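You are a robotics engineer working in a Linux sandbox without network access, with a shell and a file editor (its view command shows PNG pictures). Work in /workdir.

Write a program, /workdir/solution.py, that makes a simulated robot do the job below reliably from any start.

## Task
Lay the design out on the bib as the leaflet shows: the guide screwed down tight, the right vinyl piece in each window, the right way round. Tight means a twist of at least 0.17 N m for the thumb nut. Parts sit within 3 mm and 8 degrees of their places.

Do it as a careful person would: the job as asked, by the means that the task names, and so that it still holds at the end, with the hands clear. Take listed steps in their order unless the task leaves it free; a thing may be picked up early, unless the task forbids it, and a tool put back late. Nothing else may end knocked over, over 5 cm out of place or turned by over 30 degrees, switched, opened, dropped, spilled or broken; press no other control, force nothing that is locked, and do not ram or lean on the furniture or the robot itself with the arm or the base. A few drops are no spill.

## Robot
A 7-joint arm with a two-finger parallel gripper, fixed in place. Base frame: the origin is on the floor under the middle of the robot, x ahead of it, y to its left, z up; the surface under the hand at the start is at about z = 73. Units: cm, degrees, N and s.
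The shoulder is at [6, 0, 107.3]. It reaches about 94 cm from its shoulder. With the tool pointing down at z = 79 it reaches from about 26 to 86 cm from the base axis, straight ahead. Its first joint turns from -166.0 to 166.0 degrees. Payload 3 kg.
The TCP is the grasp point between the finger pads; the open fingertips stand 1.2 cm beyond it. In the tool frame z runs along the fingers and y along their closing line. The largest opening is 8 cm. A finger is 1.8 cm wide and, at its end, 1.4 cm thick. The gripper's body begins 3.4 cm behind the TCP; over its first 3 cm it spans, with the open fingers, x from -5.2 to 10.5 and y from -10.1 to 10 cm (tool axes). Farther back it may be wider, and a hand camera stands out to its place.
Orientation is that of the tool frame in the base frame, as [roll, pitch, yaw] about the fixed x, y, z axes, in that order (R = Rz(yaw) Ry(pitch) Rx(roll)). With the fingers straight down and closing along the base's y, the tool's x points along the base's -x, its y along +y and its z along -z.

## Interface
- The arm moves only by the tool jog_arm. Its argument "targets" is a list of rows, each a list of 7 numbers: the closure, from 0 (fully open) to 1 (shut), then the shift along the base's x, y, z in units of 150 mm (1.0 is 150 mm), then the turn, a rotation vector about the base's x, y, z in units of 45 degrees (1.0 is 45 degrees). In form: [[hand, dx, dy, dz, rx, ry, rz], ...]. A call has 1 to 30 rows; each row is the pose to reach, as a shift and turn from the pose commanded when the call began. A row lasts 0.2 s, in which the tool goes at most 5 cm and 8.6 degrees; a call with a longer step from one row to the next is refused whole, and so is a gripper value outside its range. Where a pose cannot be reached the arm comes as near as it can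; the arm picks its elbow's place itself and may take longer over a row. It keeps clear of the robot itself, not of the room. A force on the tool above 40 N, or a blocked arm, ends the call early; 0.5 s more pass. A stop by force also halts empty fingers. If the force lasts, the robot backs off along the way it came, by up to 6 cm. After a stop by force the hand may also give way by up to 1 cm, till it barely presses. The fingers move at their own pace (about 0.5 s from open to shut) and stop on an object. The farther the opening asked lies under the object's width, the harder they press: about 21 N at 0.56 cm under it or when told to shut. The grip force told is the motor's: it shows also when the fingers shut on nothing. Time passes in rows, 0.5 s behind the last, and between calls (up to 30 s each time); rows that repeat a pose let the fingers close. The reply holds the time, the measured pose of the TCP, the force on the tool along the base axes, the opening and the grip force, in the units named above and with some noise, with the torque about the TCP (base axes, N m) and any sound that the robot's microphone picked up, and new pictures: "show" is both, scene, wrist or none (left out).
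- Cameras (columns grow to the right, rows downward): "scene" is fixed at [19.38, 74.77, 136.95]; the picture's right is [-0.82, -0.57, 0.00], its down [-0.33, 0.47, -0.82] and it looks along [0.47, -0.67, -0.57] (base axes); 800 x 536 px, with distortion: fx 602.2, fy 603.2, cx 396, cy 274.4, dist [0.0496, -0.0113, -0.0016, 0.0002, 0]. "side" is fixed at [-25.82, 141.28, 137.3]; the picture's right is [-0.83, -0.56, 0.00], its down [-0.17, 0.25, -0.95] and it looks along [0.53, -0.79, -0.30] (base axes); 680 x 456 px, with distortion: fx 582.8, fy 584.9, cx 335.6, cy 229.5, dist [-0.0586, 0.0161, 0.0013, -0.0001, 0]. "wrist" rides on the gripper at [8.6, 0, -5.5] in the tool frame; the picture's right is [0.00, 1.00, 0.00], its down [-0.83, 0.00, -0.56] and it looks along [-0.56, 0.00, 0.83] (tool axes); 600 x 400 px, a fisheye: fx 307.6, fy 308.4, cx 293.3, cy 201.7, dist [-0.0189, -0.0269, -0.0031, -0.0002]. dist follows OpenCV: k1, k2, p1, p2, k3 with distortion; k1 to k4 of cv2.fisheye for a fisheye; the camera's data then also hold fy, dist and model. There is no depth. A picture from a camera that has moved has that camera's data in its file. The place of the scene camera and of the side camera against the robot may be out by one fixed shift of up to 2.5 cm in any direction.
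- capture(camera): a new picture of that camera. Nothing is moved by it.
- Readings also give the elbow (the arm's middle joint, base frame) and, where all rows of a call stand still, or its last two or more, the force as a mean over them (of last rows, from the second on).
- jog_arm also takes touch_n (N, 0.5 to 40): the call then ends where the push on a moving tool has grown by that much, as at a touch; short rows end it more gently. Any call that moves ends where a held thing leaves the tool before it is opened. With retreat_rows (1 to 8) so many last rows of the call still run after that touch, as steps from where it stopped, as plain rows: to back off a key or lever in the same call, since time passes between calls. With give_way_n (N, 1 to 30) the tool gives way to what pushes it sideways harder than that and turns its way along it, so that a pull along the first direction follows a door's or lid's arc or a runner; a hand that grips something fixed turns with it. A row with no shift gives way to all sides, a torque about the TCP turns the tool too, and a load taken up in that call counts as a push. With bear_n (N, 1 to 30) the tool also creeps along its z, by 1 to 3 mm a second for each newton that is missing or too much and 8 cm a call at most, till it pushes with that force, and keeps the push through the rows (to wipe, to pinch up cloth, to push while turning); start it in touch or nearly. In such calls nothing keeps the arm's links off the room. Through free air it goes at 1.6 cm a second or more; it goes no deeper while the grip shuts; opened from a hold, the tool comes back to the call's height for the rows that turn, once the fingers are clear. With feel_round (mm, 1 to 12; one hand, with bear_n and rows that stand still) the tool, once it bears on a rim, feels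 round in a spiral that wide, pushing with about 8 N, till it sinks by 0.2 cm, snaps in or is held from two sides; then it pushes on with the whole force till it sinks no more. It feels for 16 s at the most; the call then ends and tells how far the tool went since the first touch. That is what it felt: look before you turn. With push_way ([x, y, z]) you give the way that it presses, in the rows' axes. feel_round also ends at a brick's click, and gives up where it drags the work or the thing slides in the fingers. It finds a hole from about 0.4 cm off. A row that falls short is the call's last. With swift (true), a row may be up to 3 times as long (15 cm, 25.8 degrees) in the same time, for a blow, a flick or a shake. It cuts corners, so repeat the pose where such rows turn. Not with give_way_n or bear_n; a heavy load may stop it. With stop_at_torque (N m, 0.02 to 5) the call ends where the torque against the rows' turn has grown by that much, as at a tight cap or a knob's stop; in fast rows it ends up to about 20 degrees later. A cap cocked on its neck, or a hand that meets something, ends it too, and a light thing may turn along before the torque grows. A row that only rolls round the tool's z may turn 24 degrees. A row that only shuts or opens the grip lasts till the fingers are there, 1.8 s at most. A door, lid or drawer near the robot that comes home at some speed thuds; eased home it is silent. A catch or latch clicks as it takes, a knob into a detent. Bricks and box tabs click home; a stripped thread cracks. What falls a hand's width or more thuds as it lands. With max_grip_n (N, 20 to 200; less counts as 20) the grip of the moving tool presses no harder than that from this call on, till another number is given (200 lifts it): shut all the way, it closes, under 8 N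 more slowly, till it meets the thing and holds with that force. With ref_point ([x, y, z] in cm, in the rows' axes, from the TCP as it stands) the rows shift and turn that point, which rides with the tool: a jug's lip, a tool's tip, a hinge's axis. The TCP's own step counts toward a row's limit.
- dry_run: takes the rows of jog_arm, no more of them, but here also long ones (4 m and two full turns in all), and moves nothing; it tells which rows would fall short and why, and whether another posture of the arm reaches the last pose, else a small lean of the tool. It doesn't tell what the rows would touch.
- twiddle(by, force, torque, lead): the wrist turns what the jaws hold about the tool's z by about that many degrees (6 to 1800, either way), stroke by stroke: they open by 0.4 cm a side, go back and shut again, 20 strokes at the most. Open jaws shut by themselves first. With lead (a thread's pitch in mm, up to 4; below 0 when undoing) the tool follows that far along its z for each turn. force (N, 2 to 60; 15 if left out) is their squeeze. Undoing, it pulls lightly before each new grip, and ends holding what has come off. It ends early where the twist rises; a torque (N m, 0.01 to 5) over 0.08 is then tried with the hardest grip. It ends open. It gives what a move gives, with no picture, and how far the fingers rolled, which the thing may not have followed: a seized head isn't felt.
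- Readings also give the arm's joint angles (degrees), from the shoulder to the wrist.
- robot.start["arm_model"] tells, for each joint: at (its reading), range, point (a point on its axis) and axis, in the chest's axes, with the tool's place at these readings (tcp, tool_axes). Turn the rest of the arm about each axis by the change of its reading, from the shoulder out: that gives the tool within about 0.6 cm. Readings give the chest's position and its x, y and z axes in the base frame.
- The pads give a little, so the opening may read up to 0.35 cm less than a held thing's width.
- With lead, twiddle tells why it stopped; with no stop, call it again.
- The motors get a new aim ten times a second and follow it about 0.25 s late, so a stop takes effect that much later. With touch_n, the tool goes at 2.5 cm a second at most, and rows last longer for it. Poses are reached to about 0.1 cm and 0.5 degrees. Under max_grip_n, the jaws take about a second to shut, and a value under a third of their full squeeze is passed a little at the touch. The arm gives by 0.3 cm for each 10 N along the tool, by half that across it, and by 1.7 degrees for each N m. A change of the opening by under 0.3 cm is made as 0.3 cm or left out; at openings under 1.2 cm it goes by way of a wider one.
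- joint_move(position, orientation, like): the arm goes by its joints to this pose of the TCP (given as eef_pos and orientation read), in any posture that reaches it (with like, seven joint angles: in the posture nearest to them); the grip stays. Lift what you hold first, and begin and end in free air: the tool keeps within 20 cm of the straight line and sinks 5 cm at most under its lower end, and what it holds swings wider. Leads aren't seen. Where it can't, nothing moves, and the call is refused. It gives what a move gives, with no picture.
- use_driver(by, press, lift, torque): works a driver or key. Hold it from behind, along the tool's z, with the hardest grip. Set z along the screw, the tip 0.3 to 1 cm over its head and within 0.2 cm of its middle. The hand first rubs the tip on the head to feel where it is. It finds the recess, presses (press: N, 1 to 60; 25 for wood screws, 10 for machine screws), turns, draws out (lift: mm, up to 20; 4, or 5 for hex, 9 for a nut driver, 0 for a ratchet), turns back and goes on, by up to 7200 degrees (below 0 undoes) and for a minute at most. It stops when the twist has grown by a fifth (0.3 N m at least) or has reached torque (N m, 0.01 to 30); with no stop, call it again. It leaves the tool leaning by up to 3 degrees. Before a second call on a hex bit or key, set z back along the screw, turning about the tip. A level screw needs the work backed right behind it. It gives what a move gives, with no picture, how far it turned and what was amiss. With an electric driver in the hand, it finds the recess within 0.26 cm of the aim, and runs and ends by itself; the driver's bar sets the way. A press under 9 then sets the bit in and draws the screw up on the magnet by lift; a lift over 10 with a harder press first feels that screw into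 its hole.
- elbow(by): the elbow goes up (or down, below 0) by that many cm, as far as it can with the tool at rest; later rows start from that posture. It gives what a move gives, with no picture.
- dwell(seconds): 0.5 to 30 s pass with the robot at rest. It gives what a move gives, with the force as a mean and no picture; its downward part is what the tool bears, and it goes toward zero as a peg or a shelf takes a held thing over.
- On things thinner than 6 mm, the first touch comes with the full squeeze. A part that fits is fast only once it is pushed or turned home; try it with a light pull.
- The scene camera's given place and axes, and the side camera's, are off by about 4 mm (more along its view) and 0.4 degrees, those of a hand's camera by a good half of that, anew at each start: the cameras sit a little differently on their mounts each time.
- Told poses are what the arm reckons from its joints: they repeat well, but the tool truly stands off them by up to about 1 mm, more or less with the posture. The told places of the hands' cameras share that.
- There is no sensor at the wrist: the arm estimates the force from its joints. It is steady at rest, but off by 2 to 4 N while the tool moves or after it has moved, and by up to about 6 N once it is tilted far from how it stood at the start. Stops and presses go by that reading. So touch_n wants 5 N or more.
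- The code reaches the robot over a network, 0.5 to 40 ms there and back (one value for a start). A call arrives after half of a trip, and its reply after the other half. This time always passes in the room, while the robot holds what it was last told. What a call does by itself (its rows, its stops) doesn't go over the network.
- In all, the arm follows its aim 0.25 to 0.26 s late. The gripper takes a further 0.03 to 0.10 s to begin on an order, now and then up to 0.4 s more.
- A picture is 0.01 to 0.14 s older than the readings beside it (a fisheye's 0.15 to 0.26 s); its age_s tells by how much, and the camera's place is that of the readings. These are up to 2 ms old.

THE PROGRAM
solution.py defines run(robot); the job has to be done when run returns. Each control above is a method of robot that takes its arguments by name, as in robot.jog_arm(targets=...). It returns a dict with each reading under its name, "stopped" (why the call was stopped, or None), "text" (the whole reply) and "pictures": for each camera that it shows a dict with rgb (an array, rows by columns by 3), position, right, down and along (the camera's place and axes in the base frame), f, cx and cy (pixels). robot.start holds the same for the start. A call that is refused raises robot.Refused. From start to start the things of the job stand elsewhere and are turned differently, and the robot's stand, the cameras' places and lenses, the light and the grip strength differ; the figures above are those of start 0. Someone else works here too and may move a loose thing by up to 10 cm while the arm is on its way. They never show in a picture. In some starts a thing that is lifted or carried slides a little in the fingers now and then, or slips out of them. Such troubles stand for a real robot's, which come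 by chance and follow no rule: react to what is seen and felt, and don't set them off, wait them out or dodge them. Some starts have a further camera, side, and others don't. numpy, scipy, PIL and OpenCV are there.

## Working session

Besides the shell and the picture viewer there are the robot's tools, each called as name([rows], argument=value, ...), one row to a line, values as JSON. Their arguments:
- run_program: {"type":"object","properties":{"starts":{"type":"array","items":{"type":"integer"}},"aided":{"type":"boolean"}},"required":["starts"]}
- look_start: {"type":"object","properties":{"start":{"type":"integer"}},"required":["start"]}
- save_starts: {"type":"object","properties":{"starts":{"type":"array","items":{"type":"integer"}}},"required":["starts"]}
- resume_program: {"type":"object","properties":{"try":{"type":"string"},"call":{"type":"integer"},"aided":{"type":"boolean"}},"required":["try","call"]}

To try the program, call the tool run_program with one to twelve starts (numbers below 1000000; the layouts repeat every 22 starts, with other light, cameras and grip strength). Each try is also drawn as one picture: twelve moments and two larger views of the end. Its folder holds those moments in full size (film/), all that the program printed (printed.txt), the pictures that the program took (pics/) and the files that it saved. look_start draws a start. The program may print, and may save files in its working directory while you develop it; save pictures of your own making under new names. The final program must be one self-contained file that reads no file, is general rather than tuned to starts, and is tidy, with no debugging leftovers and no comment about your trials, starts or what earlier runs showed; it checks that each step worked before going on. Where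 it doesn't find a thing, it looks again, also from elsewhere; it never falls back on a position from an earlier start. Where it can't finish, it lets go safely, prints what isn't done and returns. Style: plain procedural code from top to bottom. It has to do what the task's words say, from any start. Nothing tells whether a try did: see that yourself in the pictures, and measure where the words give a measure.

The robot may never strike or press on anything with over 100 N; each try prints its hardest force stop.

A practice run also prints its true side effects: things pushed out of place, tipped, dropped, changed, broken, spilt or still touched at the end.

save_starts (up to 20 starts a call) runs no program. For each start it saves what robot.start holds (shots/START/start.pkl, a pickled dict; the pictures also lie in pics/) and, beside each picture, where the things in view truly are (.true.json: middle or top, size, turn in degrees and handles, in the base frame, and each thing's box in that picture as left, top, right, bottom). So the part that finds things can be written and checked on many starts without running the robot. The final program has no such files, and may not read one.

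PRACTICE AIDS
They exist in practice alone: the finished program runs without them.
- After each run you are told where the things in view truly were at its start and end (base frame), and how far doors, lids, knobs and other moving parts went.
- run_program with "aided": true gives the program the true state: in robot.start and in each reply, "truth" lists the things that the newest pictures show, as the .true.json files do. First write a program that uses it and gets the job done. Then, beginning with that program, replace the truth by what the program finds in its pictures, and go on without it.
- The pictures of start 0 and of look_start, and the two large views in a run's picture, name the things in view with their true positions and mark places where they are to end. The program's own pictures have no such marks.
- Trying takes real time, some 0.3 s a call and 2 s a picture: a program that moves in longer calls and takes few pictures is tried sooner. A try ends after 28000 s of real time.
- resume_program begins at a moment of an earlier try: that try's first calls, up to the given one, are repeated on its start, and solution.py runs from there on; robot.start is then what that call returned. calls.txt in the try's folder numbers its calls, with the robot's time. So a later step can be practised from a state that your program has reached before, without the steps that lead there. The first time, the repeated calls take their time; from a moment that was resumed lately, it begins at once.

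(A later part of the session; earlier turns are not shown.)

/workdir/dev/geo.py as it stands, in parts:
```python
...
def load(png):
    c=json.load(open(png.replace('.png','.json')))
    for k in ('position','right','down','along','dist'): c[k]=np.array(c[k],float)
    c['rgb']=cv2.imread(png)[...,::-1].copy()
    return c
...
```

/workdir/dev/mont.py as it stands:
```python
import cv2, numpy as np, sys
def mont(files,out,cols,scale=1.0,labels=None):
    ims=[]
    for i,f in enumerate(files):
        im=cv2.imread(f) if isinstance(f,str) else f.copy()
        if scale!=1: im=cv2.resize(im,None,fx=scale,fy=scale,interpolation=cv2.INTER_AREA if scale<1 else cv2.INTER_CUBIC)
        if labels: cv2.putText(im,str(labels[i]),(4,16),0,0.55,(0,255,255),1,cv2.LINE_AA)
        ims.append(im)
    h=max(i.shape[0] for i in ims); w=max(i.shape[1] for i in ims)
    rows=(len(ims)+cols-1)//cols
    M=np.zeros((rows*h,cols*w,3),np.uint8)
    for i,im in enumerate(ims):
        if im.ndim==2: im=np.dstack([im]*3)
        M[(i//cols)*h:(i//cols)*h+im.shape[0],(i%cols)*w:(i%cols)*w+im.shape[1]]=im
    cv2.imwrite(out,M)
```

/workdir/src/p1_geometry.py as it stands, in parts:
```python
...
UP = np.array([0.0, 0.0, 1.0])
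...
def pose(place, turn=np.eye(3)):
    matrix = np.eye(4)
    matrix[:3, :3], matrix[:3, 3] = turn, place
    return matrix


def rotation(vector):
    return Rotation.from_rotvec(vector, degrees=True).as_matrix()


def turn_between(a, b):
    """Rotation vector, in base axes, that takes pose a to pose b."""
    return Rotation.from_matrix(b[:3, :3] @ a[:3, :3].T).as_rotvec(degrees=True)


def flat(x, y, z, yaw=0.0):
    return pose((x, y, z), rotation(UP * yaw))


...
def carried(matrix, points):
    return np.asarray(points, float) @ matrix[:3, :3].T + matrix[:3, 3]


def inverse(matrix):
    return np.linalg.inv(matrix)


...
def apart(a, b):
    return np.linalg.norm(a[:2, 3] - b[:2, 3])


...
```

run_program(starts=[1,4,5,9,10,12,14,20], aided=true)

```text
start 1: the program ran to its end; ended at 147 s after 130 calls; force stops 0; side effects: none; picture: runs/015_start1/film.png
truly, at the start (base frame, cm): pressing jig middle [70.9, 9.8, 75.0], turned -87.0 degrees; vinyl letter middle [42.1, -11.8, 74.0], turned -77.0 degrees; vinyl letter middle [49.7, -10.4, 74.0], turned -177.0 degrees; vinyl heart motif middle [67.4, -13.6, 74.5], turned 103.0 degrees; vinyl letter middle [75.7, -13.4, 74.5], turned 13.0 degrees; vinyl letter middle [75.2, -33.1, 74.5], turned -45.0 degrees; vinyl diamond motif middle [83.2, -29.7, 74.5], turned -148.0 degrees; vinyl letter middle [72.0, -21.5, 74.5], turned 156.0 degrees; vinyl flower motif middle [78.2, -19.9, 74.5], turned 47.0 degrees; placement guide middle [69.6, 46.4, 75.0], turned 178.0 degrees; thumb nut middle [61.0, 32.8, 74.2], turned 138.0 degrees; thumb nut middle [74.2, 33.9, 74.2], turned 88.0 degrees
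truly, at the end (base frame, cm): pressing jig middle [70.9, 9.8, 75.0], turned -87.0 degrees; vinyl letter middle [42.1, -11.8, 74.0], turned -77.0 degrees; vinyl letter middle [49.7, -10.4, 74.0], turned -177.0 degrees; vinyl heart motif middle [67.4, -13.6, 74.5], turned 103.0 degrees; vinyl letter middle [75.7, -13.4, 74.5], turned 13.0 degrees; vinyl letter middle [75.2, -33.1, 74.5], turned -45.0 degrees; vinyl diamond motif middle [83.2, -29.7, 74.5], turned -148.0 degrees; vinyl letter middle [72.0, -21.5, 74.5], turned 156.0 degrees; vinyl flower motif middle [78.2, -19.9, 74.5], turned 47.0 degrees; placement guide middle [69.6, 46.4, 75.0], turned 178.0 degrees; thumb nut middle [61.0, 32.8, 74.2], turned 138.0 degrees; thumb nut middle [74.2, 33.9, 74.2], turned 88.0 degrees; vinyl ring motif middle [66.4, -30.2, 74.5], turned -85.0 degrees; transfer tray middle [70.0, -23.0, 73.6], turned -90.0 degrees; vinyl star motif middle [59.2, -23.0, 74.5], turned -98.0 degrees
FORCE 21.9

start 4: the program ran to its end; ended at 143 s after 128 calls; force stops 0; side effects: none; picture: runs/015_start4/film.png
truly, at the start (base frame, cm): pressing jig middle [64.4, 17.9, 75.0], turned -7.0 degrees; vinyl letter middle [59.1, -3.7, 74.5], turned -40.0 degrees; vinyl letter middle [58.8, -18.8, 74.5], turned -153.0 degrees; vinyl heart motif middle [67.7, -7.2, 74.5], turned -77.0 degrees; vinyl letter middle [66.4, -13.0, 74.5], turned -94.0 degrees; vinyl letter middle [81.5, -16.1, 74.5], turned -36.0 degrees; vinyl diamond motif middle [79.3, -22.0, 74.5], turned -9.0 degrees; vinyl letter middle [73.0, -23.8, 74.5], turned -95.0 degrees; vinyl flower motif middle [79.8, -4.3, 74.5], turned 176.0 degrees; placement guide middle [70.0, 55.1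, 75.0], turned -180.0 degrees; thumb nut middle [62.4, 42.0, 74.2], turned -122.0 degrees; thumb nut middle [75.0, 42.8, 74.2], turned 90.0 degrees; vinyl star motif middle [59.2, -13.0, 74.5], turned -98.0 degrees; vinyl ring motif middle [66.4, -20.2, 74.5], turned -85.0 degrees; transfer tray middle [70.0, -13.0, 73.6], turned -90.0 degrees
truly, at the end (base frame, cm): pressing jig middle [64.4, 17.9, 75.0], turned -7.0 degrees; vinyl letter middle [59.1, -3.7, 74.5], turned -40.0 degrees; vinyl letter middle [58.8, -18.8, 74.5], turned -153.0 degrees; vinyl heart motif middle [67.7, -7.2, 74.5], turned -77.0 degrees; vinyl letter middle [66.4, -13.0, 74.5], turned -94.0 degrees; vinyl letter middle [81.5, -16.1, 74.5], turned -36.0 degrees; vinyl diamond motif middle [79.3, -22.0, 74.5], turned -9.0 degrees; vinyl letter middle [73.0, -23.8, 74.5], turned -95.0 degrees; vinyl flower motif middle [79.8, -4.3, 74.5], turned 176.0 degrees; placement guide middle [72.1, 53.0, 75.0], turned -180.0 degrees; thumb nut middle [62.4, 42.0, 74.2], turned -122.0 degrees; thumb nut middle [75.0, 42.8, 74.2], turned 90.0 degrees; vinyl ring motif middle [66.4, -20.2, 74.5], turned -85.0 degrees; transfer tray middle [70.0, -13.0, 73.6], turned -90.0 degrees; vinyl star motif middle [59.2, -13.0, 74.5], turned -98.0 degrees
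FORCE 17.3

start 5: the program ran to its end; ended at 147 s after 128 calls; force stops 0; side effects: none; picture: runs/015_start5/film.png
truly, at the start (base frame, cm): pressing jig middle [62.5, 0.4, 75.0], turned -160.0 degrees; vinyl letter middle [41.0, -34.7, 74.0], turned -82.0 degrees; vinyl letter middle [51.5, -34.6, 74.0], turned 100.0 degrees; vinyl heart motif middle [66.4, -25.8, 74.5], turned -80.0 degrees; vinyl letter middle [82.4, -37.8, 74.5], turned 46.0 degrees; vinyl letter middle [75.0, -23.0, 74.5], turned 166.0 degrees; vinyl diamond motif middle [69.9, -34.9, 74.5], turned -28.0 degrees; vinyl letter middle [77.0, -40.6, 74.5], turned -5.0 degrees; vinyl flower motif middle [83.3, -25.8, 74.5], turned 77.0 degrees; placement guide middle [71.1, 39.6, 75.0], turned 179.0 degrees; thumb nut middle [60.5, 29.2, 74.2], turned -92.0 degrees; thumb nut middle [80.0, 28.0, 74.2], turned -28.0 degrees
truly, at the end (base frame, cm): pressing jig middle [62.5, 0.4, 75.0], turned -160.0 degrees; vinyl letter middle [41.0, -34.7, 74.0], turned -82.0 degrees; vinyl letter middle [51.5, -34.6, 74.0], turned 100.0 degrees; vinyl heart motif middle [66.4, -25.8, 74.5], turned -80.0 degrees; vinyl letter middle [82.4, -37.8, 74.5], turned 46.0 degrees; vinyl letter middle [75.0, -23.0, 74.5], turned 166.0 degrees; vinyl diamond motif middle [69.9, -34.9, 74.5], turned -28.0 degrees; vinyl letter middle [77.0, -40.6, 74.5], turned -5.0 degrees; vinyl flower motif middle [83.3, -25.8, 74.5], turned 77.0 degrees; placement guide middle [71.1, 39.6, 75.0], turned 179.0 degrees; thumb nut middle [60.5, 29.2, 74.2], turned -92.0 degrees; thumb nut middle [80.0, 28.0, 74.2], turned -28.0 degrees; transfer tray middle [70.0, -33.0, 73.6], turned -90.0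 degrees; vinyl ring motif middle [66.4, -40.2, 74.5], turned -85.0 degrees; vinyl star motif middle [59.2, -33.0, 74.5], turned -98.0 degrees; bib design leaflet middle [96.5, -0.5, 86.3], turned -90.0 degrees
FORCE 20.3

start 9: the program ran to its end; ended at 142 s after 127 calls; force stops 0; side effects: none; picture: runs/015_start9/film.png
truly, at the start (base frame, cm): pressing jig middle [61.0, 3.1, 75.0], turned -171.0 degrees; vinyl letter middle [49.0, -28.3, 74.0], turned 62.0 degrees; vinyl letter middle [59.9, -19.3, 74.5], turned -160.0 degrees; vinyl heart motif middle [73.1, -25.2, 74.5], turned -11.0 degrees; vinyl letter middle [79.4, -31.3, 74.5], turned -5.0 degrees; vinyl letter middle [80.4, -23.7, 74.5], turned 180.0 degrees; vinyl diamond motif middle [65.8, -28.7, 74.5], turned -13.0 degrees; vinyl letter middle [72.9, -37.8, 74.5], turned 163.0 degrees; vinyl flower motif middle [82.1, -37.3, 74.5], turned -98.0 degrees; placement guide middle [72.9, 44.5, 75.0], turned 178.0 degrees; thumb nut middle [62.4, 22.3, 73.7], turned -173.0 degrees; thumb nut middle [79.4, 33.7, 74.2], turned -170.0 degrees; vinyl star motif middle [59.2, -28.0, 74.5], turned -98.0 degrees; vinyl ring motif middle [66.4, -35.2, 74.5], turned -85.0 degrees; transfer tray middle [70.0, -28.0, 73.6], turned -90.0 degrees
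truly, at the end (base frame, cm): pressing jig middle [61.0, 3.1, 75.0], turned -171.0 degrees; vinyl letter middle [49.0, -28.3, 74.0], turned 62.0 degrees; vinyl letter middle [59.9, -19.3, 74.5], turned -160.0 degrees; vinyl heart motif middle [73.1, -25.2, 74.5], turned -11.0 degrees; vinyl letter middle [79.4, -31.3, 74.5], turned -5.0 degrees; vinyl letter middle [80.4, -23.7, 74.5], turned 180.0 degrees; vinyl diamond motif middle [65.8, -28.7, 74.5], turned -13.0 degrees; vinyl letter middle [72.9, -37.8, 74.5], turned 163.0 degrees; vinyl flower motif middle [82.1, -37.3, 74.5], turned -98.0 degrees; placement guide middle [72.9, 44.5, 75.0], turned 178.0 degrees; thumb nut middle [62.4, 22.3, 73.7], turned -173.0 degrees; thumb nut middle [79.4, 33.7, 74.2], turned -170.0 degrees; vinyl ring motif middle [66.4, -35.2, 74.5], turned -85.0 degrees; transfer tray middle [70.0, -28.0, 73.6], turned -90.0 degrees; vinyl star motif middle [59.2, -28.0, 74.5], turned -98.0 degrees
FORCE 28.4

start 10: the program ran to its end; ended at 146 s after 131 calls; force stops 0; side effects: none; picture: runs/015_start10/film.png
truly, at the start (base frame, cm): pressing jig middle [68.1, 11.1, 75.0], turned -88.0 degrees; vinyl letter middle [50.1, -12.5, 74.0], turned 86.0 degrees; vinyl letter middle [40.4, -14.2, 74.0], turned -106.0 degrees; vinyl heart motif middle [72.8, -19.4, 74.5], turned 59.0 degrees; vinyl letter middle [66.4, -23.0, 74.5], turned -94.0 degrees; vinyl letter middle [78.4, -13.9, 74.5], turned 106.0 degrees; vinyl diamond motif middle [71.8, -28.4, 74.5], turned 178.0 degrees; vinyl letter middle [79.1, -29.8, 74.5], turned -82.0 degrees; vinyl flower motif middle [80.0, -19.3, 74.5], turned 169.0 degrees; placement guide middle [71.6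, 46.7, 75.0], turned -8.0 degrees; thumb nut middle [59.1, 33.8, 74.2], turned 156.0 degrees; thumb nut middle [73.8, 34.8, 74.2], turned 88.0 degrees
truly, at the end (base frame, cm): pressing jig middle [68.1, 11.1, 75.0], turned -88.0 degrees; vinyl letter middle [50.1, -12.5, 74.0], turned 86.0 degrees; vinyl letter middle [40.4, -14.2, 74.0], turned -106.0 degrees; vinyl heart motif middle [72.8, -19.4, 74.5], turned 59.0 degrees; vinyl letter middle [66.4, -23.0, 74.5], turned -94.0 degrees; vinyl letter middle [78.4, -13.9, 74.5], turned 106.0 degrees; vinyl diamond motif middle [71.8, -28.4, 74.5], turned 178.0 degrees; vinyl letter middle [79.1, -29.8, 74.5], turned -82.0 degrees; vinyl flower motif middle [80.0, -19.3, 74.5], turned 169.0 degrees; placement guide middle [71.6, 46.7, 75.0], turned -8.0 degrees; thumb nut middle [59.1, 33.8, 74.2], turned 156.0 degrees; thumb nut middle [73.8, 34.8, 74.2], turned 88.0 degrees; vinyl ring motif middle [66.4, -30.2, 74.5], turned -85.0 degrees; transfer tray middle [70.0, -23.0, 73.6], turned -90.0 degrees; vinyl star motif middle [59.2, -23.0, 74.5], turned -98.0 degrees
FORCE 24.8

start 12: the program ran to its end; ended at 149 s after 129 calls; force stops 0; side effects: none; picture: runs/015_start12/film.png
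truly, at the start (base frame, cm): pressing jig middle [61.8, 0.2, 75.0], turned -172.0 degrees; vinyl letter middle [49.3, -33.4, 74.0], turned -114.0 degrees; vinyl letter middle [57.4, -26.4, 74.5], turned -73.0 degrees; vinyl heart motif middle [67.6, -26.8, 74.5], turned -95.0 degrees; vinyl letter middle [64.9, -35.2, 74.5], turned 4.0 degrees; vinyl letter middle [79.0, -31.7, 74.5], turned 46.0 degrees; vinyl diamond motif middle [80.4, -25.4, 74.5], turned 79.0 degrees; vinyl letter middle [72.7, -41.9, 74.5], turned 52.0 degrees; vinyl flower motif middle [80.6, -39.5, 74.5], turned -111.0 degrees; placement guide middle [70.0, 35.1, 75.0], turned -180.0 degrees; thumb nut middle [68.0, 23.5, 74.2], turned 117.0 degrees; thumb nut middle [81.4, 22.3, 74.2], turned 28.0 degrees; vinyl star motif middle [59.2, -33.0, 74.5], turned -98.0 degrees; transfer tray middle [70.0, -33.0, 73.6], turned -90.0 degrees
truly, at the end (base frame, cm): pressing jig middle [61.8, 0.2, 75.0], turned -172.0 degrees; vinyl letter middle [49.3, -33.4, 74.0], turned -114.0 degrees; vinyl letter middle [62.5, -25.4, 74.5], turned -73.0 degrees; vinyl heart motif middle [67.6, -26.8, 74.5], turned -95.0 degrees; vinyl letter middle [64.9, -35.2, 74.5], turned 4.0 degrees; vinyl letter middle [79.0, -31.7, 74.5], turned 46.0 degrees; vinyl diamond motif middle [80.4, -25.4, 74.5], turned 79.0 degrees; vinyl letter middle [72.7, -41.9, 74.5], turned 51.0 degrees; vinyl flower motif middle [80.6, -39.5, 74.5], turned -111.0 degrees; placement guide middle [70.0, 35.1, 75.0], turned -180.0 degrees; thumb nut middle [68.0, 23.5, 74.2], turned 117.0 degrees; thumb nut middle [81.4, 22.3, 74.2], turned 28.0 degrees; vinyl ring motif middle [66.4, -40.2, 74.5], turned -85.0 degrees; transfer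 tray middle [70.0, -33.0, 73.6], turned -90.0 degrees; vinyl star motif middle [59.2, -33.0, 74.5], turned -98.0 degrees
FORCE 27.6

start 14: the program ran to its end; ended at 148 s after 129 calls; force stops 0; side effects: none; picture: runs/015_start14/film.png
truly, at the start (base frame, cm): pressing jig middle [58.7, 0.3, 75.0], turned -12.0 degrees; vinyl letter middle [49.6, -20.8, 74.0], turned 33.0 degrees; vinyl letter middle [49.2, -32.2, 74.0], turned 7.0 degrees; vinyl heart motif middle [69.1, -18.3, 74.5], turned -19.0 degrees; vinyl letter middle [66.4, -28.0, 74.5], turned -94.0 degrees; vinyl letter middle [78.5, -22.0, 74.5], turned -55.0 degrees; vinyl diamond motif middle [73.6, -28.0, 74.5], turned -87.0 degrees; vinyl letter middle [75.9, -37.8, 74.5], turned 69.0 degrees; vinyl flower motif middle [82.7, -35.8, 74.5], turned 83.0 degrees; placement guide middle [69.3, 42.6, 75.0], turned 177.0 degrees; thumb nut middle [56.0, 22.1, 73.7], turned 152.0 degrees; thumb nut middle [73.8, 30.1, 74.2], turned 87.0 degrees; guide tray middle [69.2, 39.5, 73.6], turned -93.0 degrees
truly, at the end (base frame, cm): pressing jig middle [58.7, 0.3, 75.0], turned -12.0 degrees; vinyl letter middle [49.6, -20.8, 74.0], turned 33.0 degrees; vinyl letter middle [49.2, -32.2, 74.0], turned 7.0 degrees; vinyl heart motif middle [69.1, -18.3, 74.5], turned -19.0 degrees; vinyl letter middle [66.4, -28.0, 74.5], turned -94.0 degrees; vinyl letter middle [78.5, -22.0, 74.5], turned -55.0 degrees; vinyl diamond motif middle [73.6, -28.0, 74.5], turned -87.0 degrees; vinyl letter middle [75.9, -37.8, 74.5], turned 69.0 degrees; vinyl flower motif middle [82.7, -35.8, 74.5], turned 83.0 degrees; placement guide middle [69.3, 42.6, 75.0], turned 177.0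 degrees; thumb nut middle [56.0, 22.1, 73.7], turned 152.0 degrees; thumb nut middle [73.8, 30.1, 74.2], turned 87.0 degrees; vinyl ring motif middle [66.4, -35.2, 74.5], turned -85.0 degrees; transfer tray middle [70.0, -28.0, 73.6], turned -90.0 degrees; vinyl star motif middle [59.2, -28.0, 74.5], turned -98.0 degrees
FORCE 23.7

start 20: the program ran to its end; ended at 148 s after 127 calls; force stops 0; side effects: none; picture: runs/015_start20/film.png
truly, at the start (base frame, cm): pressing jig middle [73.5, 0.6, 75.0], turned -89.0 degrees; vinyl letter middle [40.2, -25.7, 74.0], turned -60.0 degrees; vinyl letter middle [59.6, -27.6, 74.5], turned 175.0 degrees; vinyl heart motif middle [64.8, -26.8, 74.5], turned 178.0 degrees; vinyl letter middle [67.5, -33.3, 74.5], turned 113.0 degrees; vinyl letter middle [78.2, -22.5, 74.5], turned -87.0 degrees; vinyl diamond motif middle [74.6, -31.4, 74.5], turned 91.0 degrees; vinyl letter middle [77.9, -41.1, 74.5], turned -107.0 degrees; vinyl flower motif middle [83.6, -31.4, 74.5], turned -167.0 degrees; placement guide middle [69.0, 36.6, 75.0], turned -179.0 degrees; thumb nut middle [67.1, 24.5, 74.2], turned -121.0 degrees; thumb nut middle [78.2, 23.8, 74.2], turned 17.0 degrees; guide tray middle [69.0, 33.5, 73.6], turned -89.0 degrees
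truly, at the end (base frame, cm): pressing jig middle [73.5, 0.6, 75.0], turned -89.0 degrees; vinyl letter middle [40.2, -25.7, 74.0], turned -60.0 degrees; vinyl letter middle [59.6, -27.6, 74.5], turned 175.0 degrees; vinyl heart motif middle [64.8, -26.8, 74.5], turned 178.0 degrees; vinyl letter middle [67.5, -33.3, 74.5], turned 113.0 degrees; vinyl letter middle [78.2, -22.5, 74.5], turned -87.0 degrees; vinyl diamond motif middle [74.6, -31.4, 74.5], turned 91.0 degrees; vinyl letter middle [77.9, -41.1, 74.5], turned -107.0 degrees; vinyl flower motif middle [83.6, -31.4, 74.5], turned -167.0 degrees; placement guide middle [69.0, 36.6, 75.0], turned -179.0 degrees; thumb nut middle [67.1, 24.5, 74.2], turned -121.0 degrees; thumb nut middle [78.2, 23.8, 74.2], turned 17.0 degrees; vinyl ring motif middle [66.4, -40.2, 74.5], turned -85.0 degrees; transfer tray middle [70.0, -33.0, 73.6], turned -90.0 degrees; vinyl star motif middle [59.2, -33.0, 74.5], turned -98.0 degrees; bib design leaflet middle [96.5, -0.5, 86.3], turned -90.0 degrees
FORCE 19.4
```

```bash
cd /workdir/dev; cat > data.py <<'E'
import pickle,numpy as np,cv2,sys
from mont import mont
ST=[1,4,5,9,10,12,14,20]
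def log(st,run='015'): return pickle.load(open(f'/workdir/runs/{run}_start{st}/log.pkl','rb'))
E
python - <<'E'
from data import *
ims=[];lab=[]
for st in ST:
    L=log(st)
    for i in (7,5,9,12):
        ims.append(L[i]['pic']['rgb'][...,::-1]);lab.append(f'{st} {i}')
mont(ims,'a.png',4,.75,lab)
E
```

```text
(no output)
```

View /workdir/dev/a.png

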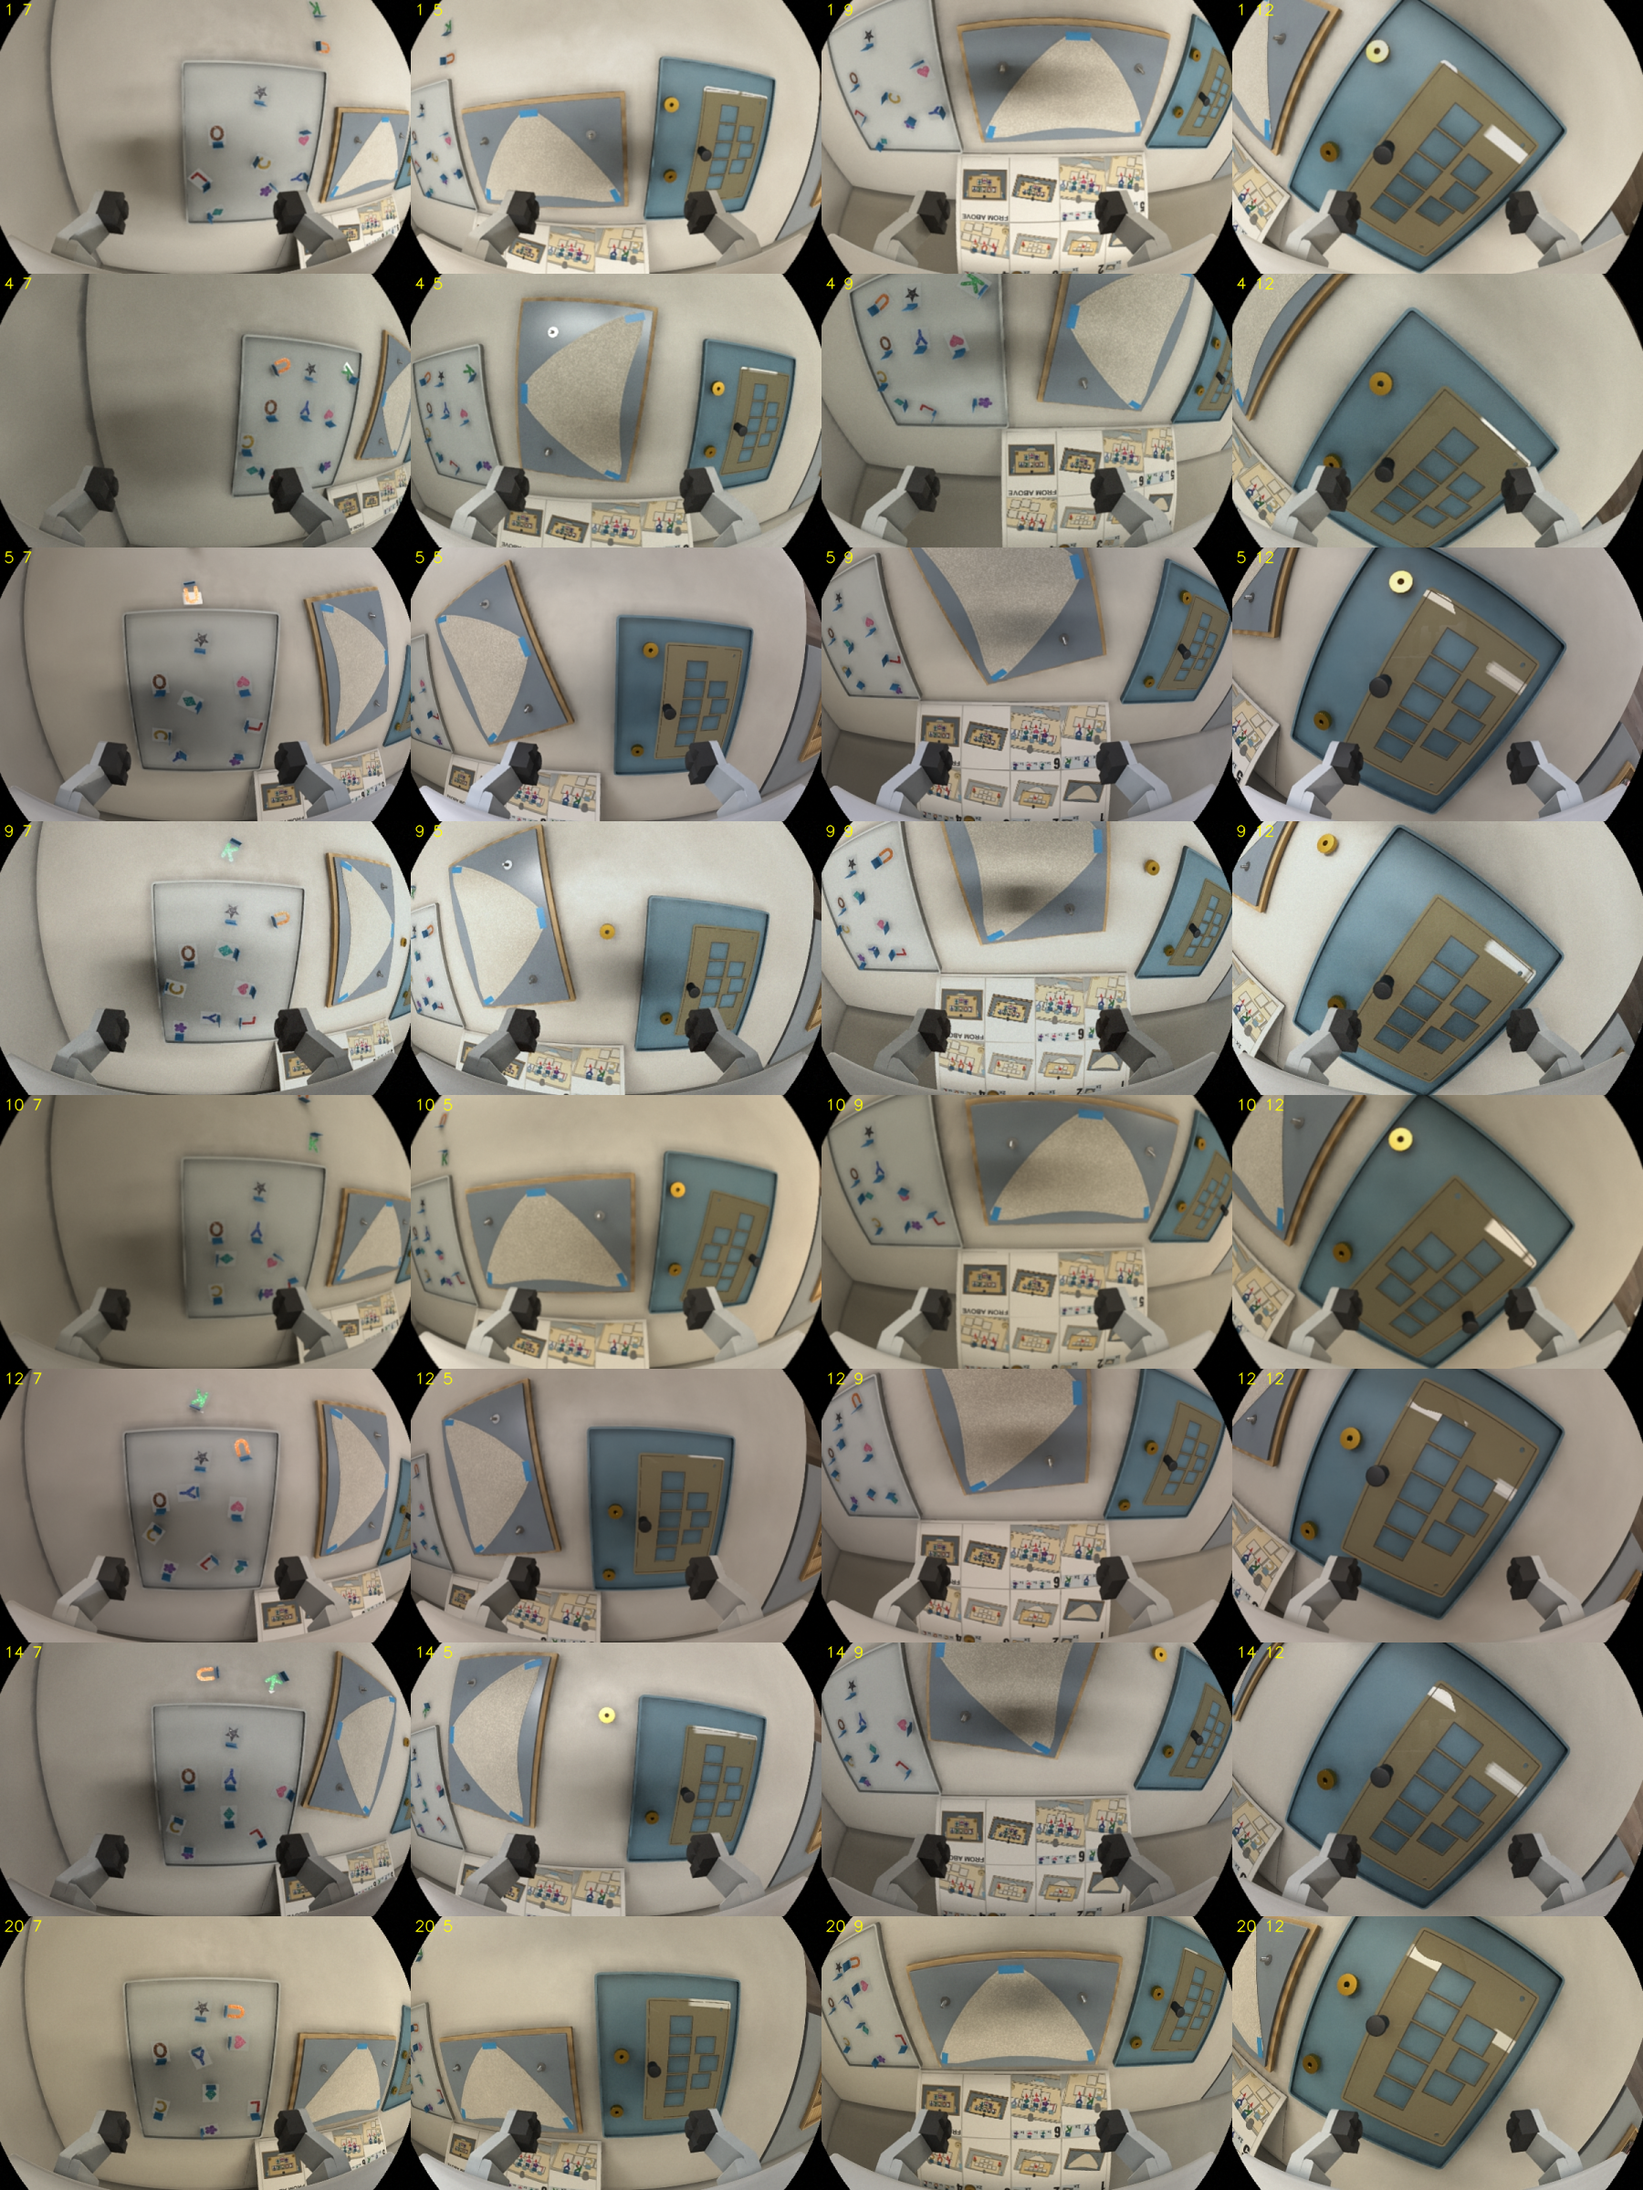

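```bash
cd /workdir; cat > src/p3_camera.py <<'E'

# ---------------------------------------------------------------- the hand camera

def pixels(view, points):
    """Where points, given in the camera's frame, lie in the picture."""
    x, y, z = np.moveaxis(points, -1, 0)
    off_axis = np.hypot(x, y) + 1e-9
    angle = np.minimum(np.arctan2(off_axis, z), 1.3)
    scale = angle * np.polyval([*view.dist[::-1], 1.0], angle ** 2) / off_axis
    return np.stack([x * scale, y * scale], -1) * view.focal + view.centre


def make_view(picture, tool, opening, mount, white):
    """A picture with even colours, the tool's pose, and a mask of what the hand leaves in sight."""
    view = SimpleNamespace(rgb=picture['rgb'].astype(np.float32) / white, tool=tool, dist=list(picture['dist'])[:4],
                           focal=np.array([picture['f'], picture['fy']]),
                           centre=np.array([picture['cx'], picture['cy']]))
    sight = np.zeros(view.rgb.shape[:2], np.uint8)
    cv2.circle(sight, tuple(view.centre.astype(int)), int(0.96 * view.focal[0]), 1, -1)
    sight[:2] = sight[-2:] = sight[:, :2] = sight[:, -2:] = 0
    view.sight = sight
    for side in (-1, 1):
        for part in FINGER:
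            hide(view, carried(inverse(mount), (part + (0, opening / 2, 0)) * (1, side, 1)))
    for y in range(-12, 12, 2):
        hide(view, carried(inverse(mount), [(x, y + w, -3.5) for x in (-9, 2.3) for w in (0, 2)]))
    return view


def hide(view, points):
    cv2.fillConvexPoly(view.sight, cv2.convexHull(np.rint(pixels(view, points)).astype(np.int32)), 0)


def in_sight(view, places):
    return map_coordinates(view.sight, [places[..., 1], places[..., 0]], order=0) > 0


def from_above(view, camera, corner, size, grain):
    """The level patch with this corner as seen from above (rows along y, columns along x), and its mask."""
    xs, ys = np.meshgrid(*(np.arange(round(length / grain)) * grain for length in size))
    points = carried(inverse(camera), np.stack([xs, ys, 0 * xs], -1) + corner)
    places = pixels(view, points).astype(np.float32)
    return (cv2.remap(view.rgb, places, None, cv2.INTER_LINEAR),
            cv2.remap(view.sight, places, None, cv2.INTER_NEAREST))


# ---------------------------------------------------------------- fitting outlines to pictures

def find_edges(view, placed, edges, span):
    """Looks across each edge point, up to span pixels; gives the places found, their normals and weights."""
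    points, ways, outs, tints = edges.transpose(1, 0, 2)
    at, ahead, beside = (pixels(view, carried(placed, points + 0.02 * step)) for step in (0, ways, outs))
    along = (ahead - at) / (np.linalg.norm(ahead - at, axis=1, keepdims=True) + 1e-9)
    across = along[:, ::-1] * (1, -1)
    across *= np.where(((beside - at) * across).sum(1, keepdims=True) < 0, -1, 1)
    steps = np.arange(-span - 4, span + 4.1, 0.5)
    grid = at[:, None] + steps[:, None] * across[:, None]
    strip = sum(cv2.remap(view.rgb, (grid + k * along[:, None]).astype(np.float32), None, cv2.INTER_LINEAR,
                          borderMode=cv2.BORDER_REPLICATE) for k in (-1.2, 0, 1.2))
    profile = (strip * tints[:, None]).sum(2) / (strip.mean((1, 2))[:, None] + 30)
    is_line = ~outs.any(1)
    response = np.where(is_line[:, None], 12 * gaussian_filter1d(profile, 2.4, order=2),
                        -6 * gaussian_filter1d(profile, 2.0, order=1))[:, 7:-7]
    steps, rows = steps[7:-7], np.arange(len(edges))
    best = np.argmax(response[:, 1:-1] * (1 - 0.4 * (steps[1:-1] / span) ** 2), 1) + 1
    before, peak, after = (response[rows, best + k] for k in (-1, 0, 1))
    found = at + across * (steps[best] + 0.25 * np.clip((before - after) / (before - 2 * peak + after - 1e-9), -1, 1))[:, None]
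    seen = in_sight(view, at - 2 * across) & in_sight(view, at + 2 * across) & in_sight(view, found)
    good = seen & (peak >= np.maximum(before, after)) & (peak > 0.025)
    return found, across, good * np.clip(peak / 0.15, 0, 1), seen


def nudged(matrix, change):
    return pose(matrix[:3, 3] + change[:3], rotation(change[3:]) @ matrix[:3, :3])


def fit(outline, guess, shots, spread, spans):
    """Refines a thing's pose on shots (view, camera pose); spread is the doubt in the guess along and about x, y, z.

    Gives the pose and the share of the outline in sight that lies on an edge.
    """
    change, spread = np.zeros(6), np.array(spread, float)
    for span in spans:
        found = []
        for view, camera in shots:
            placed = inverse(camera) @ nudged(guess, change)
            edges = outline(inverse(placed)[:3, 3])
            found.append((view, inverse(camera), edges[:, 0], *find_edges(view, placed, edges, span)))
        weights, seen = (np.concatenate([part[k] for part in found]) for k in (5, 6))

        def misses(trial):
            return np.concatenate([((pixels(view, carried(back @ nudged(guess, trial), points)) - places) * across).sum(1)
                                   for view, back, points, places, across, _, _ in found])
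        miss = misses(change)
        slopes = np.stack([(misses(change + 1e-3 * unit) - miss) / 1e-3 for unit in np.eye(6)], 1)
        step = np.zeros(6)
        for scale in max(0.5, span / 5) * np.array([3, 2, 1, 1, 1]):
            trust = weights / (1 + ((miss + slopes @ step) / scale) ** 2) / scale ** 2
            normal = slopes.T * trust @ slopes + np.diag(spread ** -2)
            step = -np.linalg.solve(normal, slopes.T * trust @ miss + change / spread ** 2)
        change = change + step
    hits = (weights > 0) & (abs(miss + slopes @ step) < 1.0)
    return nudged(guess, change), hits.sum() / max(seen.sum(), 0.3 * len(seen))

E
cat > src/p2_things.py <<'E'

# ---------------------------------------------------------------- the things, each in its own frame

FINGER = [np.array([(x, y, z) for x in (-1.1, 1.1) for y, z in corners]) for corners in (
    ((-0.08, 1.3), (1.55, 1.3), (1.7, -0.7), (-0.08, -0.7)), ((0.6, -0.4), (1.8, -0.2), (2.9, -2), (2.9, -3.7), (0.6, -3.7)))]
GREY = np.ones(3) / 3
BLUE = np.array([-1.0, 0.0, 1.0])

# The guide's frame lies on its top face, with the knob toward +y.
WINDOWS = {'L': (-7.2, 1.9), 'U': (-3.6, 1.9), 'C': (0.0, 1.9), 'K': (3.6, 1.9), 'Y': (7.2, 1.9),
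           'flower': (-3.6, -3.1), 'heart': (0.0, -4.3), 'diamond': (3.6, -3.1)}


def box(x, y, half_x, half_y):
    return np.array([(x - half_x, y - half_y), (x + half_x, y - half_y), (x + half_x, y + half_y), (x - half_x, y + half_y)])


def edge_row(start, end, out, tint, gap):
    """Edge points from start to end: place, direction, the way out of the tinted side (0 for a dark line), tint."""
    start, end = np.array(start, float), np.array(end, float)
    length = np.linalg.norm(end - start)
    count = max(1, round(length / gap))
    return np.array([(start + (end - start) * (k + 0.7) / (count + 0.4), (end - start) / length, out, tint)
                     for k in range(count)])


def edge_loop(corners, z, tint, gap, is_line=False):
    """Edge points round a level polygon whose corners run anticlockwise."""
    corners = np.c_[corners, np.full(len(corners), z)]
    return np.concatenate([edge_row(a, b, np.cross(b - a, UP) / np.linalg.norm(b - a) * (not is_line), tint, gap)
                           for a, b in zip(corners, np.roll(corners, -1, 0))])


GUIDE_LINES = [box(x, y, 1.63, 2.03) for x, y in WINDOWS.values()] + [box(0, 0.1, 11.35, 7.45)]
GUIDE_EDGES = np.concatenate([edge_loop(line, 0, GREY, 0.6, is_line=True) for line in GUIDE_LINES])


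def guide_outline(eye):
    return GUIDE_EDGES

E
cat > dev/vis.py <<'E'
import sys,glob
sys.path.insert(0,'/workdir/dev')
from data import *
for f in sorted(glob.glob('/workdir/src/p[1-4]_*.py')): exec(compile(open(f).read(),f,'exec'))
np.set_printoptions(suppress=True,linewidth=180,precision=3)
a_=np.radians(34.2)
M0=pose([8.56,0,-5.56],np.array([[0,1,0],[-np.cos(a_),0,-np.sin(a_)],[-np.sin(a_),0,np.cos(a_)]]).T)
def toolof(l): r=l['read'];return pose(r['eef_pos'],Rotation.from_euler('xyz',r['orientation'],degrees=True).as_matrix())
def mk(l,mount=M0,white=np.ones(3,np.float32)): return make_view(l['pic'],toolof(l),l['read']['grip_width'],mount,white)
def tp(t): return flat(*t['centre'][:2],t['foot_top_z'][0],t['yaw'])
def draw(view,cam,T,edges,sc=2,im=None):
    if im is None:
        im=np.clip(view.rgb[...,::-1]*(1.3*(.6+.4*view.sight[...,None])),0,255).astype(np.uint8); im=cv2.resize(im,None,fx=sc,fy=sc,interpolation=cv2.INTER_CUBIC)
    for u in pixels(view,carried(inverse(cam)@T,edges[:,0])): cv2.circle(im,tuple(np.rint(((u+.5)*sc-.5)*8).astype(int)),8,(0,0,255),-1,cv2.LINE_AA,3)
    return im
def show6(T): return np.r_[T[:3,3],Rotation.from_matrix(T[:3,:3]).as_euler('xyz',degrees=True)].round(2)
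E
cat > dev/t1.py <<'E'
from vis import *
from scipy.optimize import least_squares
import time
OUT={}
for st in ST:
    LL=log(st);L=[l for l in LL if l['tag']=='guide']
    res=[];ims=[]
    t0=time.time()
    for l in L:
        G=[tp(t) for t in l['truth'] if 'placement' in t['name']][0]; G[2,3]+=.38
        v=mk(l);cam=v.tool@M0
        T,q=fit(guide_outline,G,[(v,cam)],(1,1,1,2,2,2),(12,8,5,3,2,2))
        res.append((v.tool,inverse(cam)@T,q,G)); ims.append(draw(v,cam,T,GUIDE_EDGES,1))
    G=res[-1][3]
    keep=[r for r in res if apart(r[3],G)<.5]
    def f(x):
        M=nudged(M0,x[:6]);g=nudged(G,x[6:]);r=[x[:3]/.5,x[3:6]/.4]
        for tool,obj,q,_ in keep:
            T=tool@M@obj; r+=[(T[:3,3]-g[:3,3])/.03,turn_between(g,T)/.15]
        return np.concatenate(r)
    s=least_squares(f,np.zeros(12),loss='soft_l1');x=s.x
    r=s.fun[6:].reshape(-1,6)*[.03,.03,.03,.15,.15,.15]
    print(st,len(keep),'mount',x[:6],'G',show6(nudged(G,x[6:])),'truth',G[:2,3],'res',r.std(0),'q',np.round([r[2] for r in res],2),round(time.time()-t0,1))
    OUT[st]=nudged(M0,x[:6])
    if st==10: mont(ims,'a.png',3)
pickle.dump(OUT,open('mounts.pkl','wb'))
E
cd dev; python t1.py
```

```text
1 8 mount [-0.055  0.006 -0.005 -0.153 -0.057 -0.037] G [ 69.63  46.5   73.92  -0.06  -0.05 177.86] truth [69.6 46.4] res [0.012 0.014 0.036 0.069 0.078 0.06 ] q [0.94 0.92 0.89 0.94 0.96 0.9  0.95 0.94] 0.2
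4 7 mount [-0.342  0.397  0.438 -0.256 -0.062 -0.032] G [  72.14   53.07   73.92    0.01   -0.04 -179.93] truth [72.1 53. ] res [0.015 0.026 0.014 0.059 0.069 0.048] q [0.88 0.97 0.93 0.93 0.97 0.95 0.92 0.96] 0.2
5 8 mount [ 0.149 -0.081  0.145 -0.104 -0.082 -0.041] G [ 71.11  39.75  73.86   0.    -0.06 179.51] truth [71.1 39.6] res [0.032 0.026 0.017 0.072 0.051 0.079] q [0.96 0.95 0.96 0.96 0.97 0.9  0.92 0.95] 0.2
9 8 mount [-0.145 -0.039 -0.124 -0.025 -0.322 -0.015] G [ 72.94  44.6   73.96  -0.05  -0.04 178.04] truth [72.9 44.5] res [0.018 0.017 0.013 0.069 0.051 0.062] q [0.91 0.95 0.94 0.96 0.95 0.96 0.96 0.97] 0.2
10 8 mount [ 0.256 -0.02  -0.023 -0.111 -0.249 -0.062] G [71.55 46.59 73.85 -0.02  0.05 -8.1 ] truth [71.6 46.7] res [0.022 0.022 0.031 0.072 0.075 0.063] q [0.91 0.94 0.91 0.96 0.92 0.85 0.94 0.96] 0.2
12 8 mount [-0.134 -0.021 -0.075 -0.086 -0.26   0.116] G [ 69.93  35.25  73.82  -0.08  -0.13 179.88] truth [70.  35.1] res [0.011 0.01  0.036 0.046 0.045 0.048] q [0.96 0.93 0.95 0.94 0.97 0.95 0.96 0.95] 0.2
14 8 mount [-0.171 -0.034  0.101  0.053  0.099  0.069] G [ 69.31  42.74  73.92   0.01  -0.05 177.55] truth [69.3 42.6] res [0.023 0.011 0.019 0.082 0.076 0.043] q [0.97 0.93 0.93 0.94 0.97 0.93 0.93 0.95] 0.2
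20 8 mount [ 0.119 -0.058 -0.002 -0.075  0.102  0.035] G [  68.85   36.74   73.86    0.01   -0.15 -178.48] truth [69.  36.6] res [0.01  0.021 0.017 0.036 0.039 0.06 ] q [0.96 0.96 0.94 0.94 0.98 0.97 0.94 0.97] 0.2
```

View /workdir/dev/a.png

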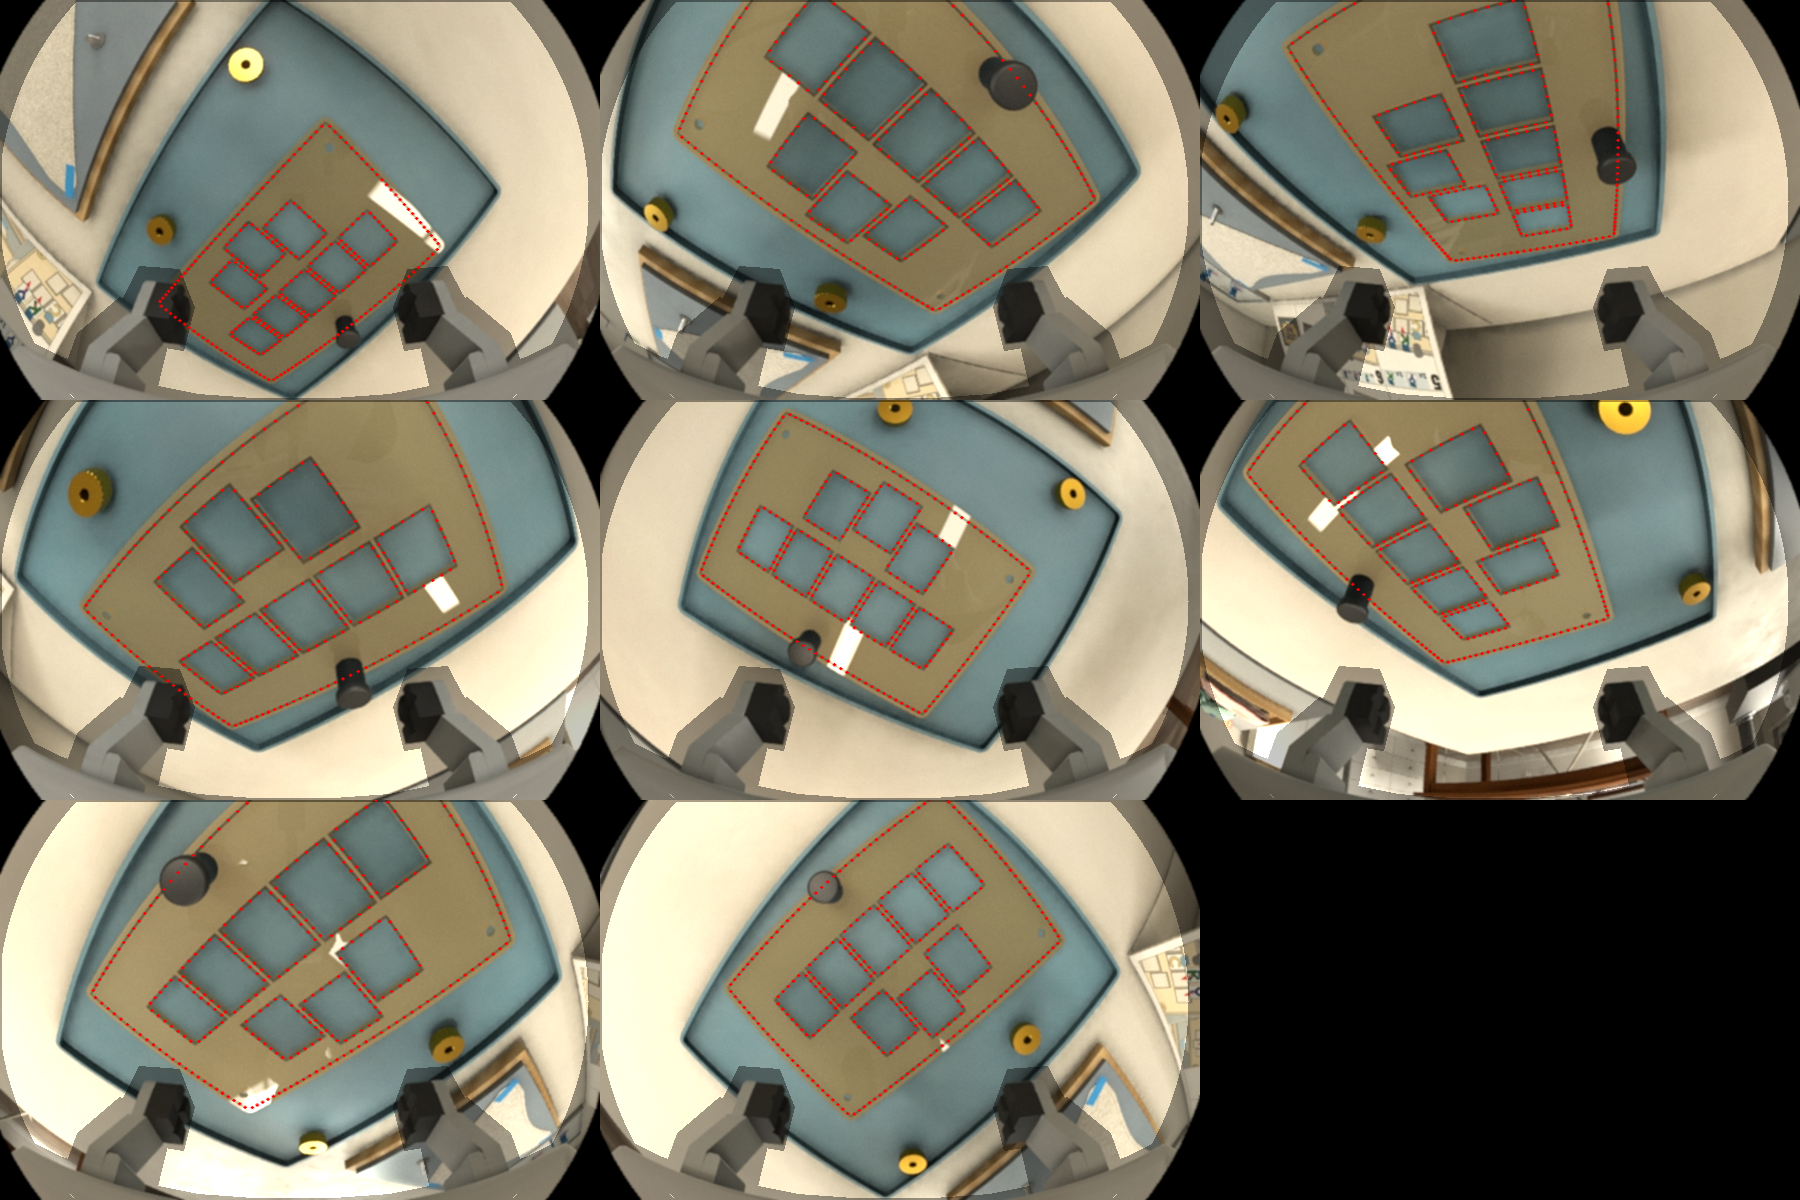

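```bash
cd /workdir/dev; sed -i 's/int(0.96 \* view.focal/int(0.99 * view.focal/' ../src/p3_camera.py; cat > t2.py <<'E'
from vis import *
MM=pickle.load(open('mounts.pkl','rb'))
ims=[];lab=[]
for st in ST:
    LL=log(st);L=[l for l in LL if '|' in l['tag']]
    seen={}
    for l in L: seen[l['tag']]=l
    for tag,l in seen.items():
        n,x,y,z,yaw=tag.split('|');v=mk(l,MM[st]);cam=v.tool@MM[st]
        u=pixels(v,carried(inverse(cam),[float(x),float(y),float(z)+.5]))
        ims.append(cv2.getRectSubPix(np.clip(v.rgb[...,::-1]*1.3,0,255),(150,130),tuple(map(float,u))).astype(np.uint8));lab.append(str(st))
mont(ims,'a.png',12,1,lab)
E
python t2.py
```

```text
(no output)
```

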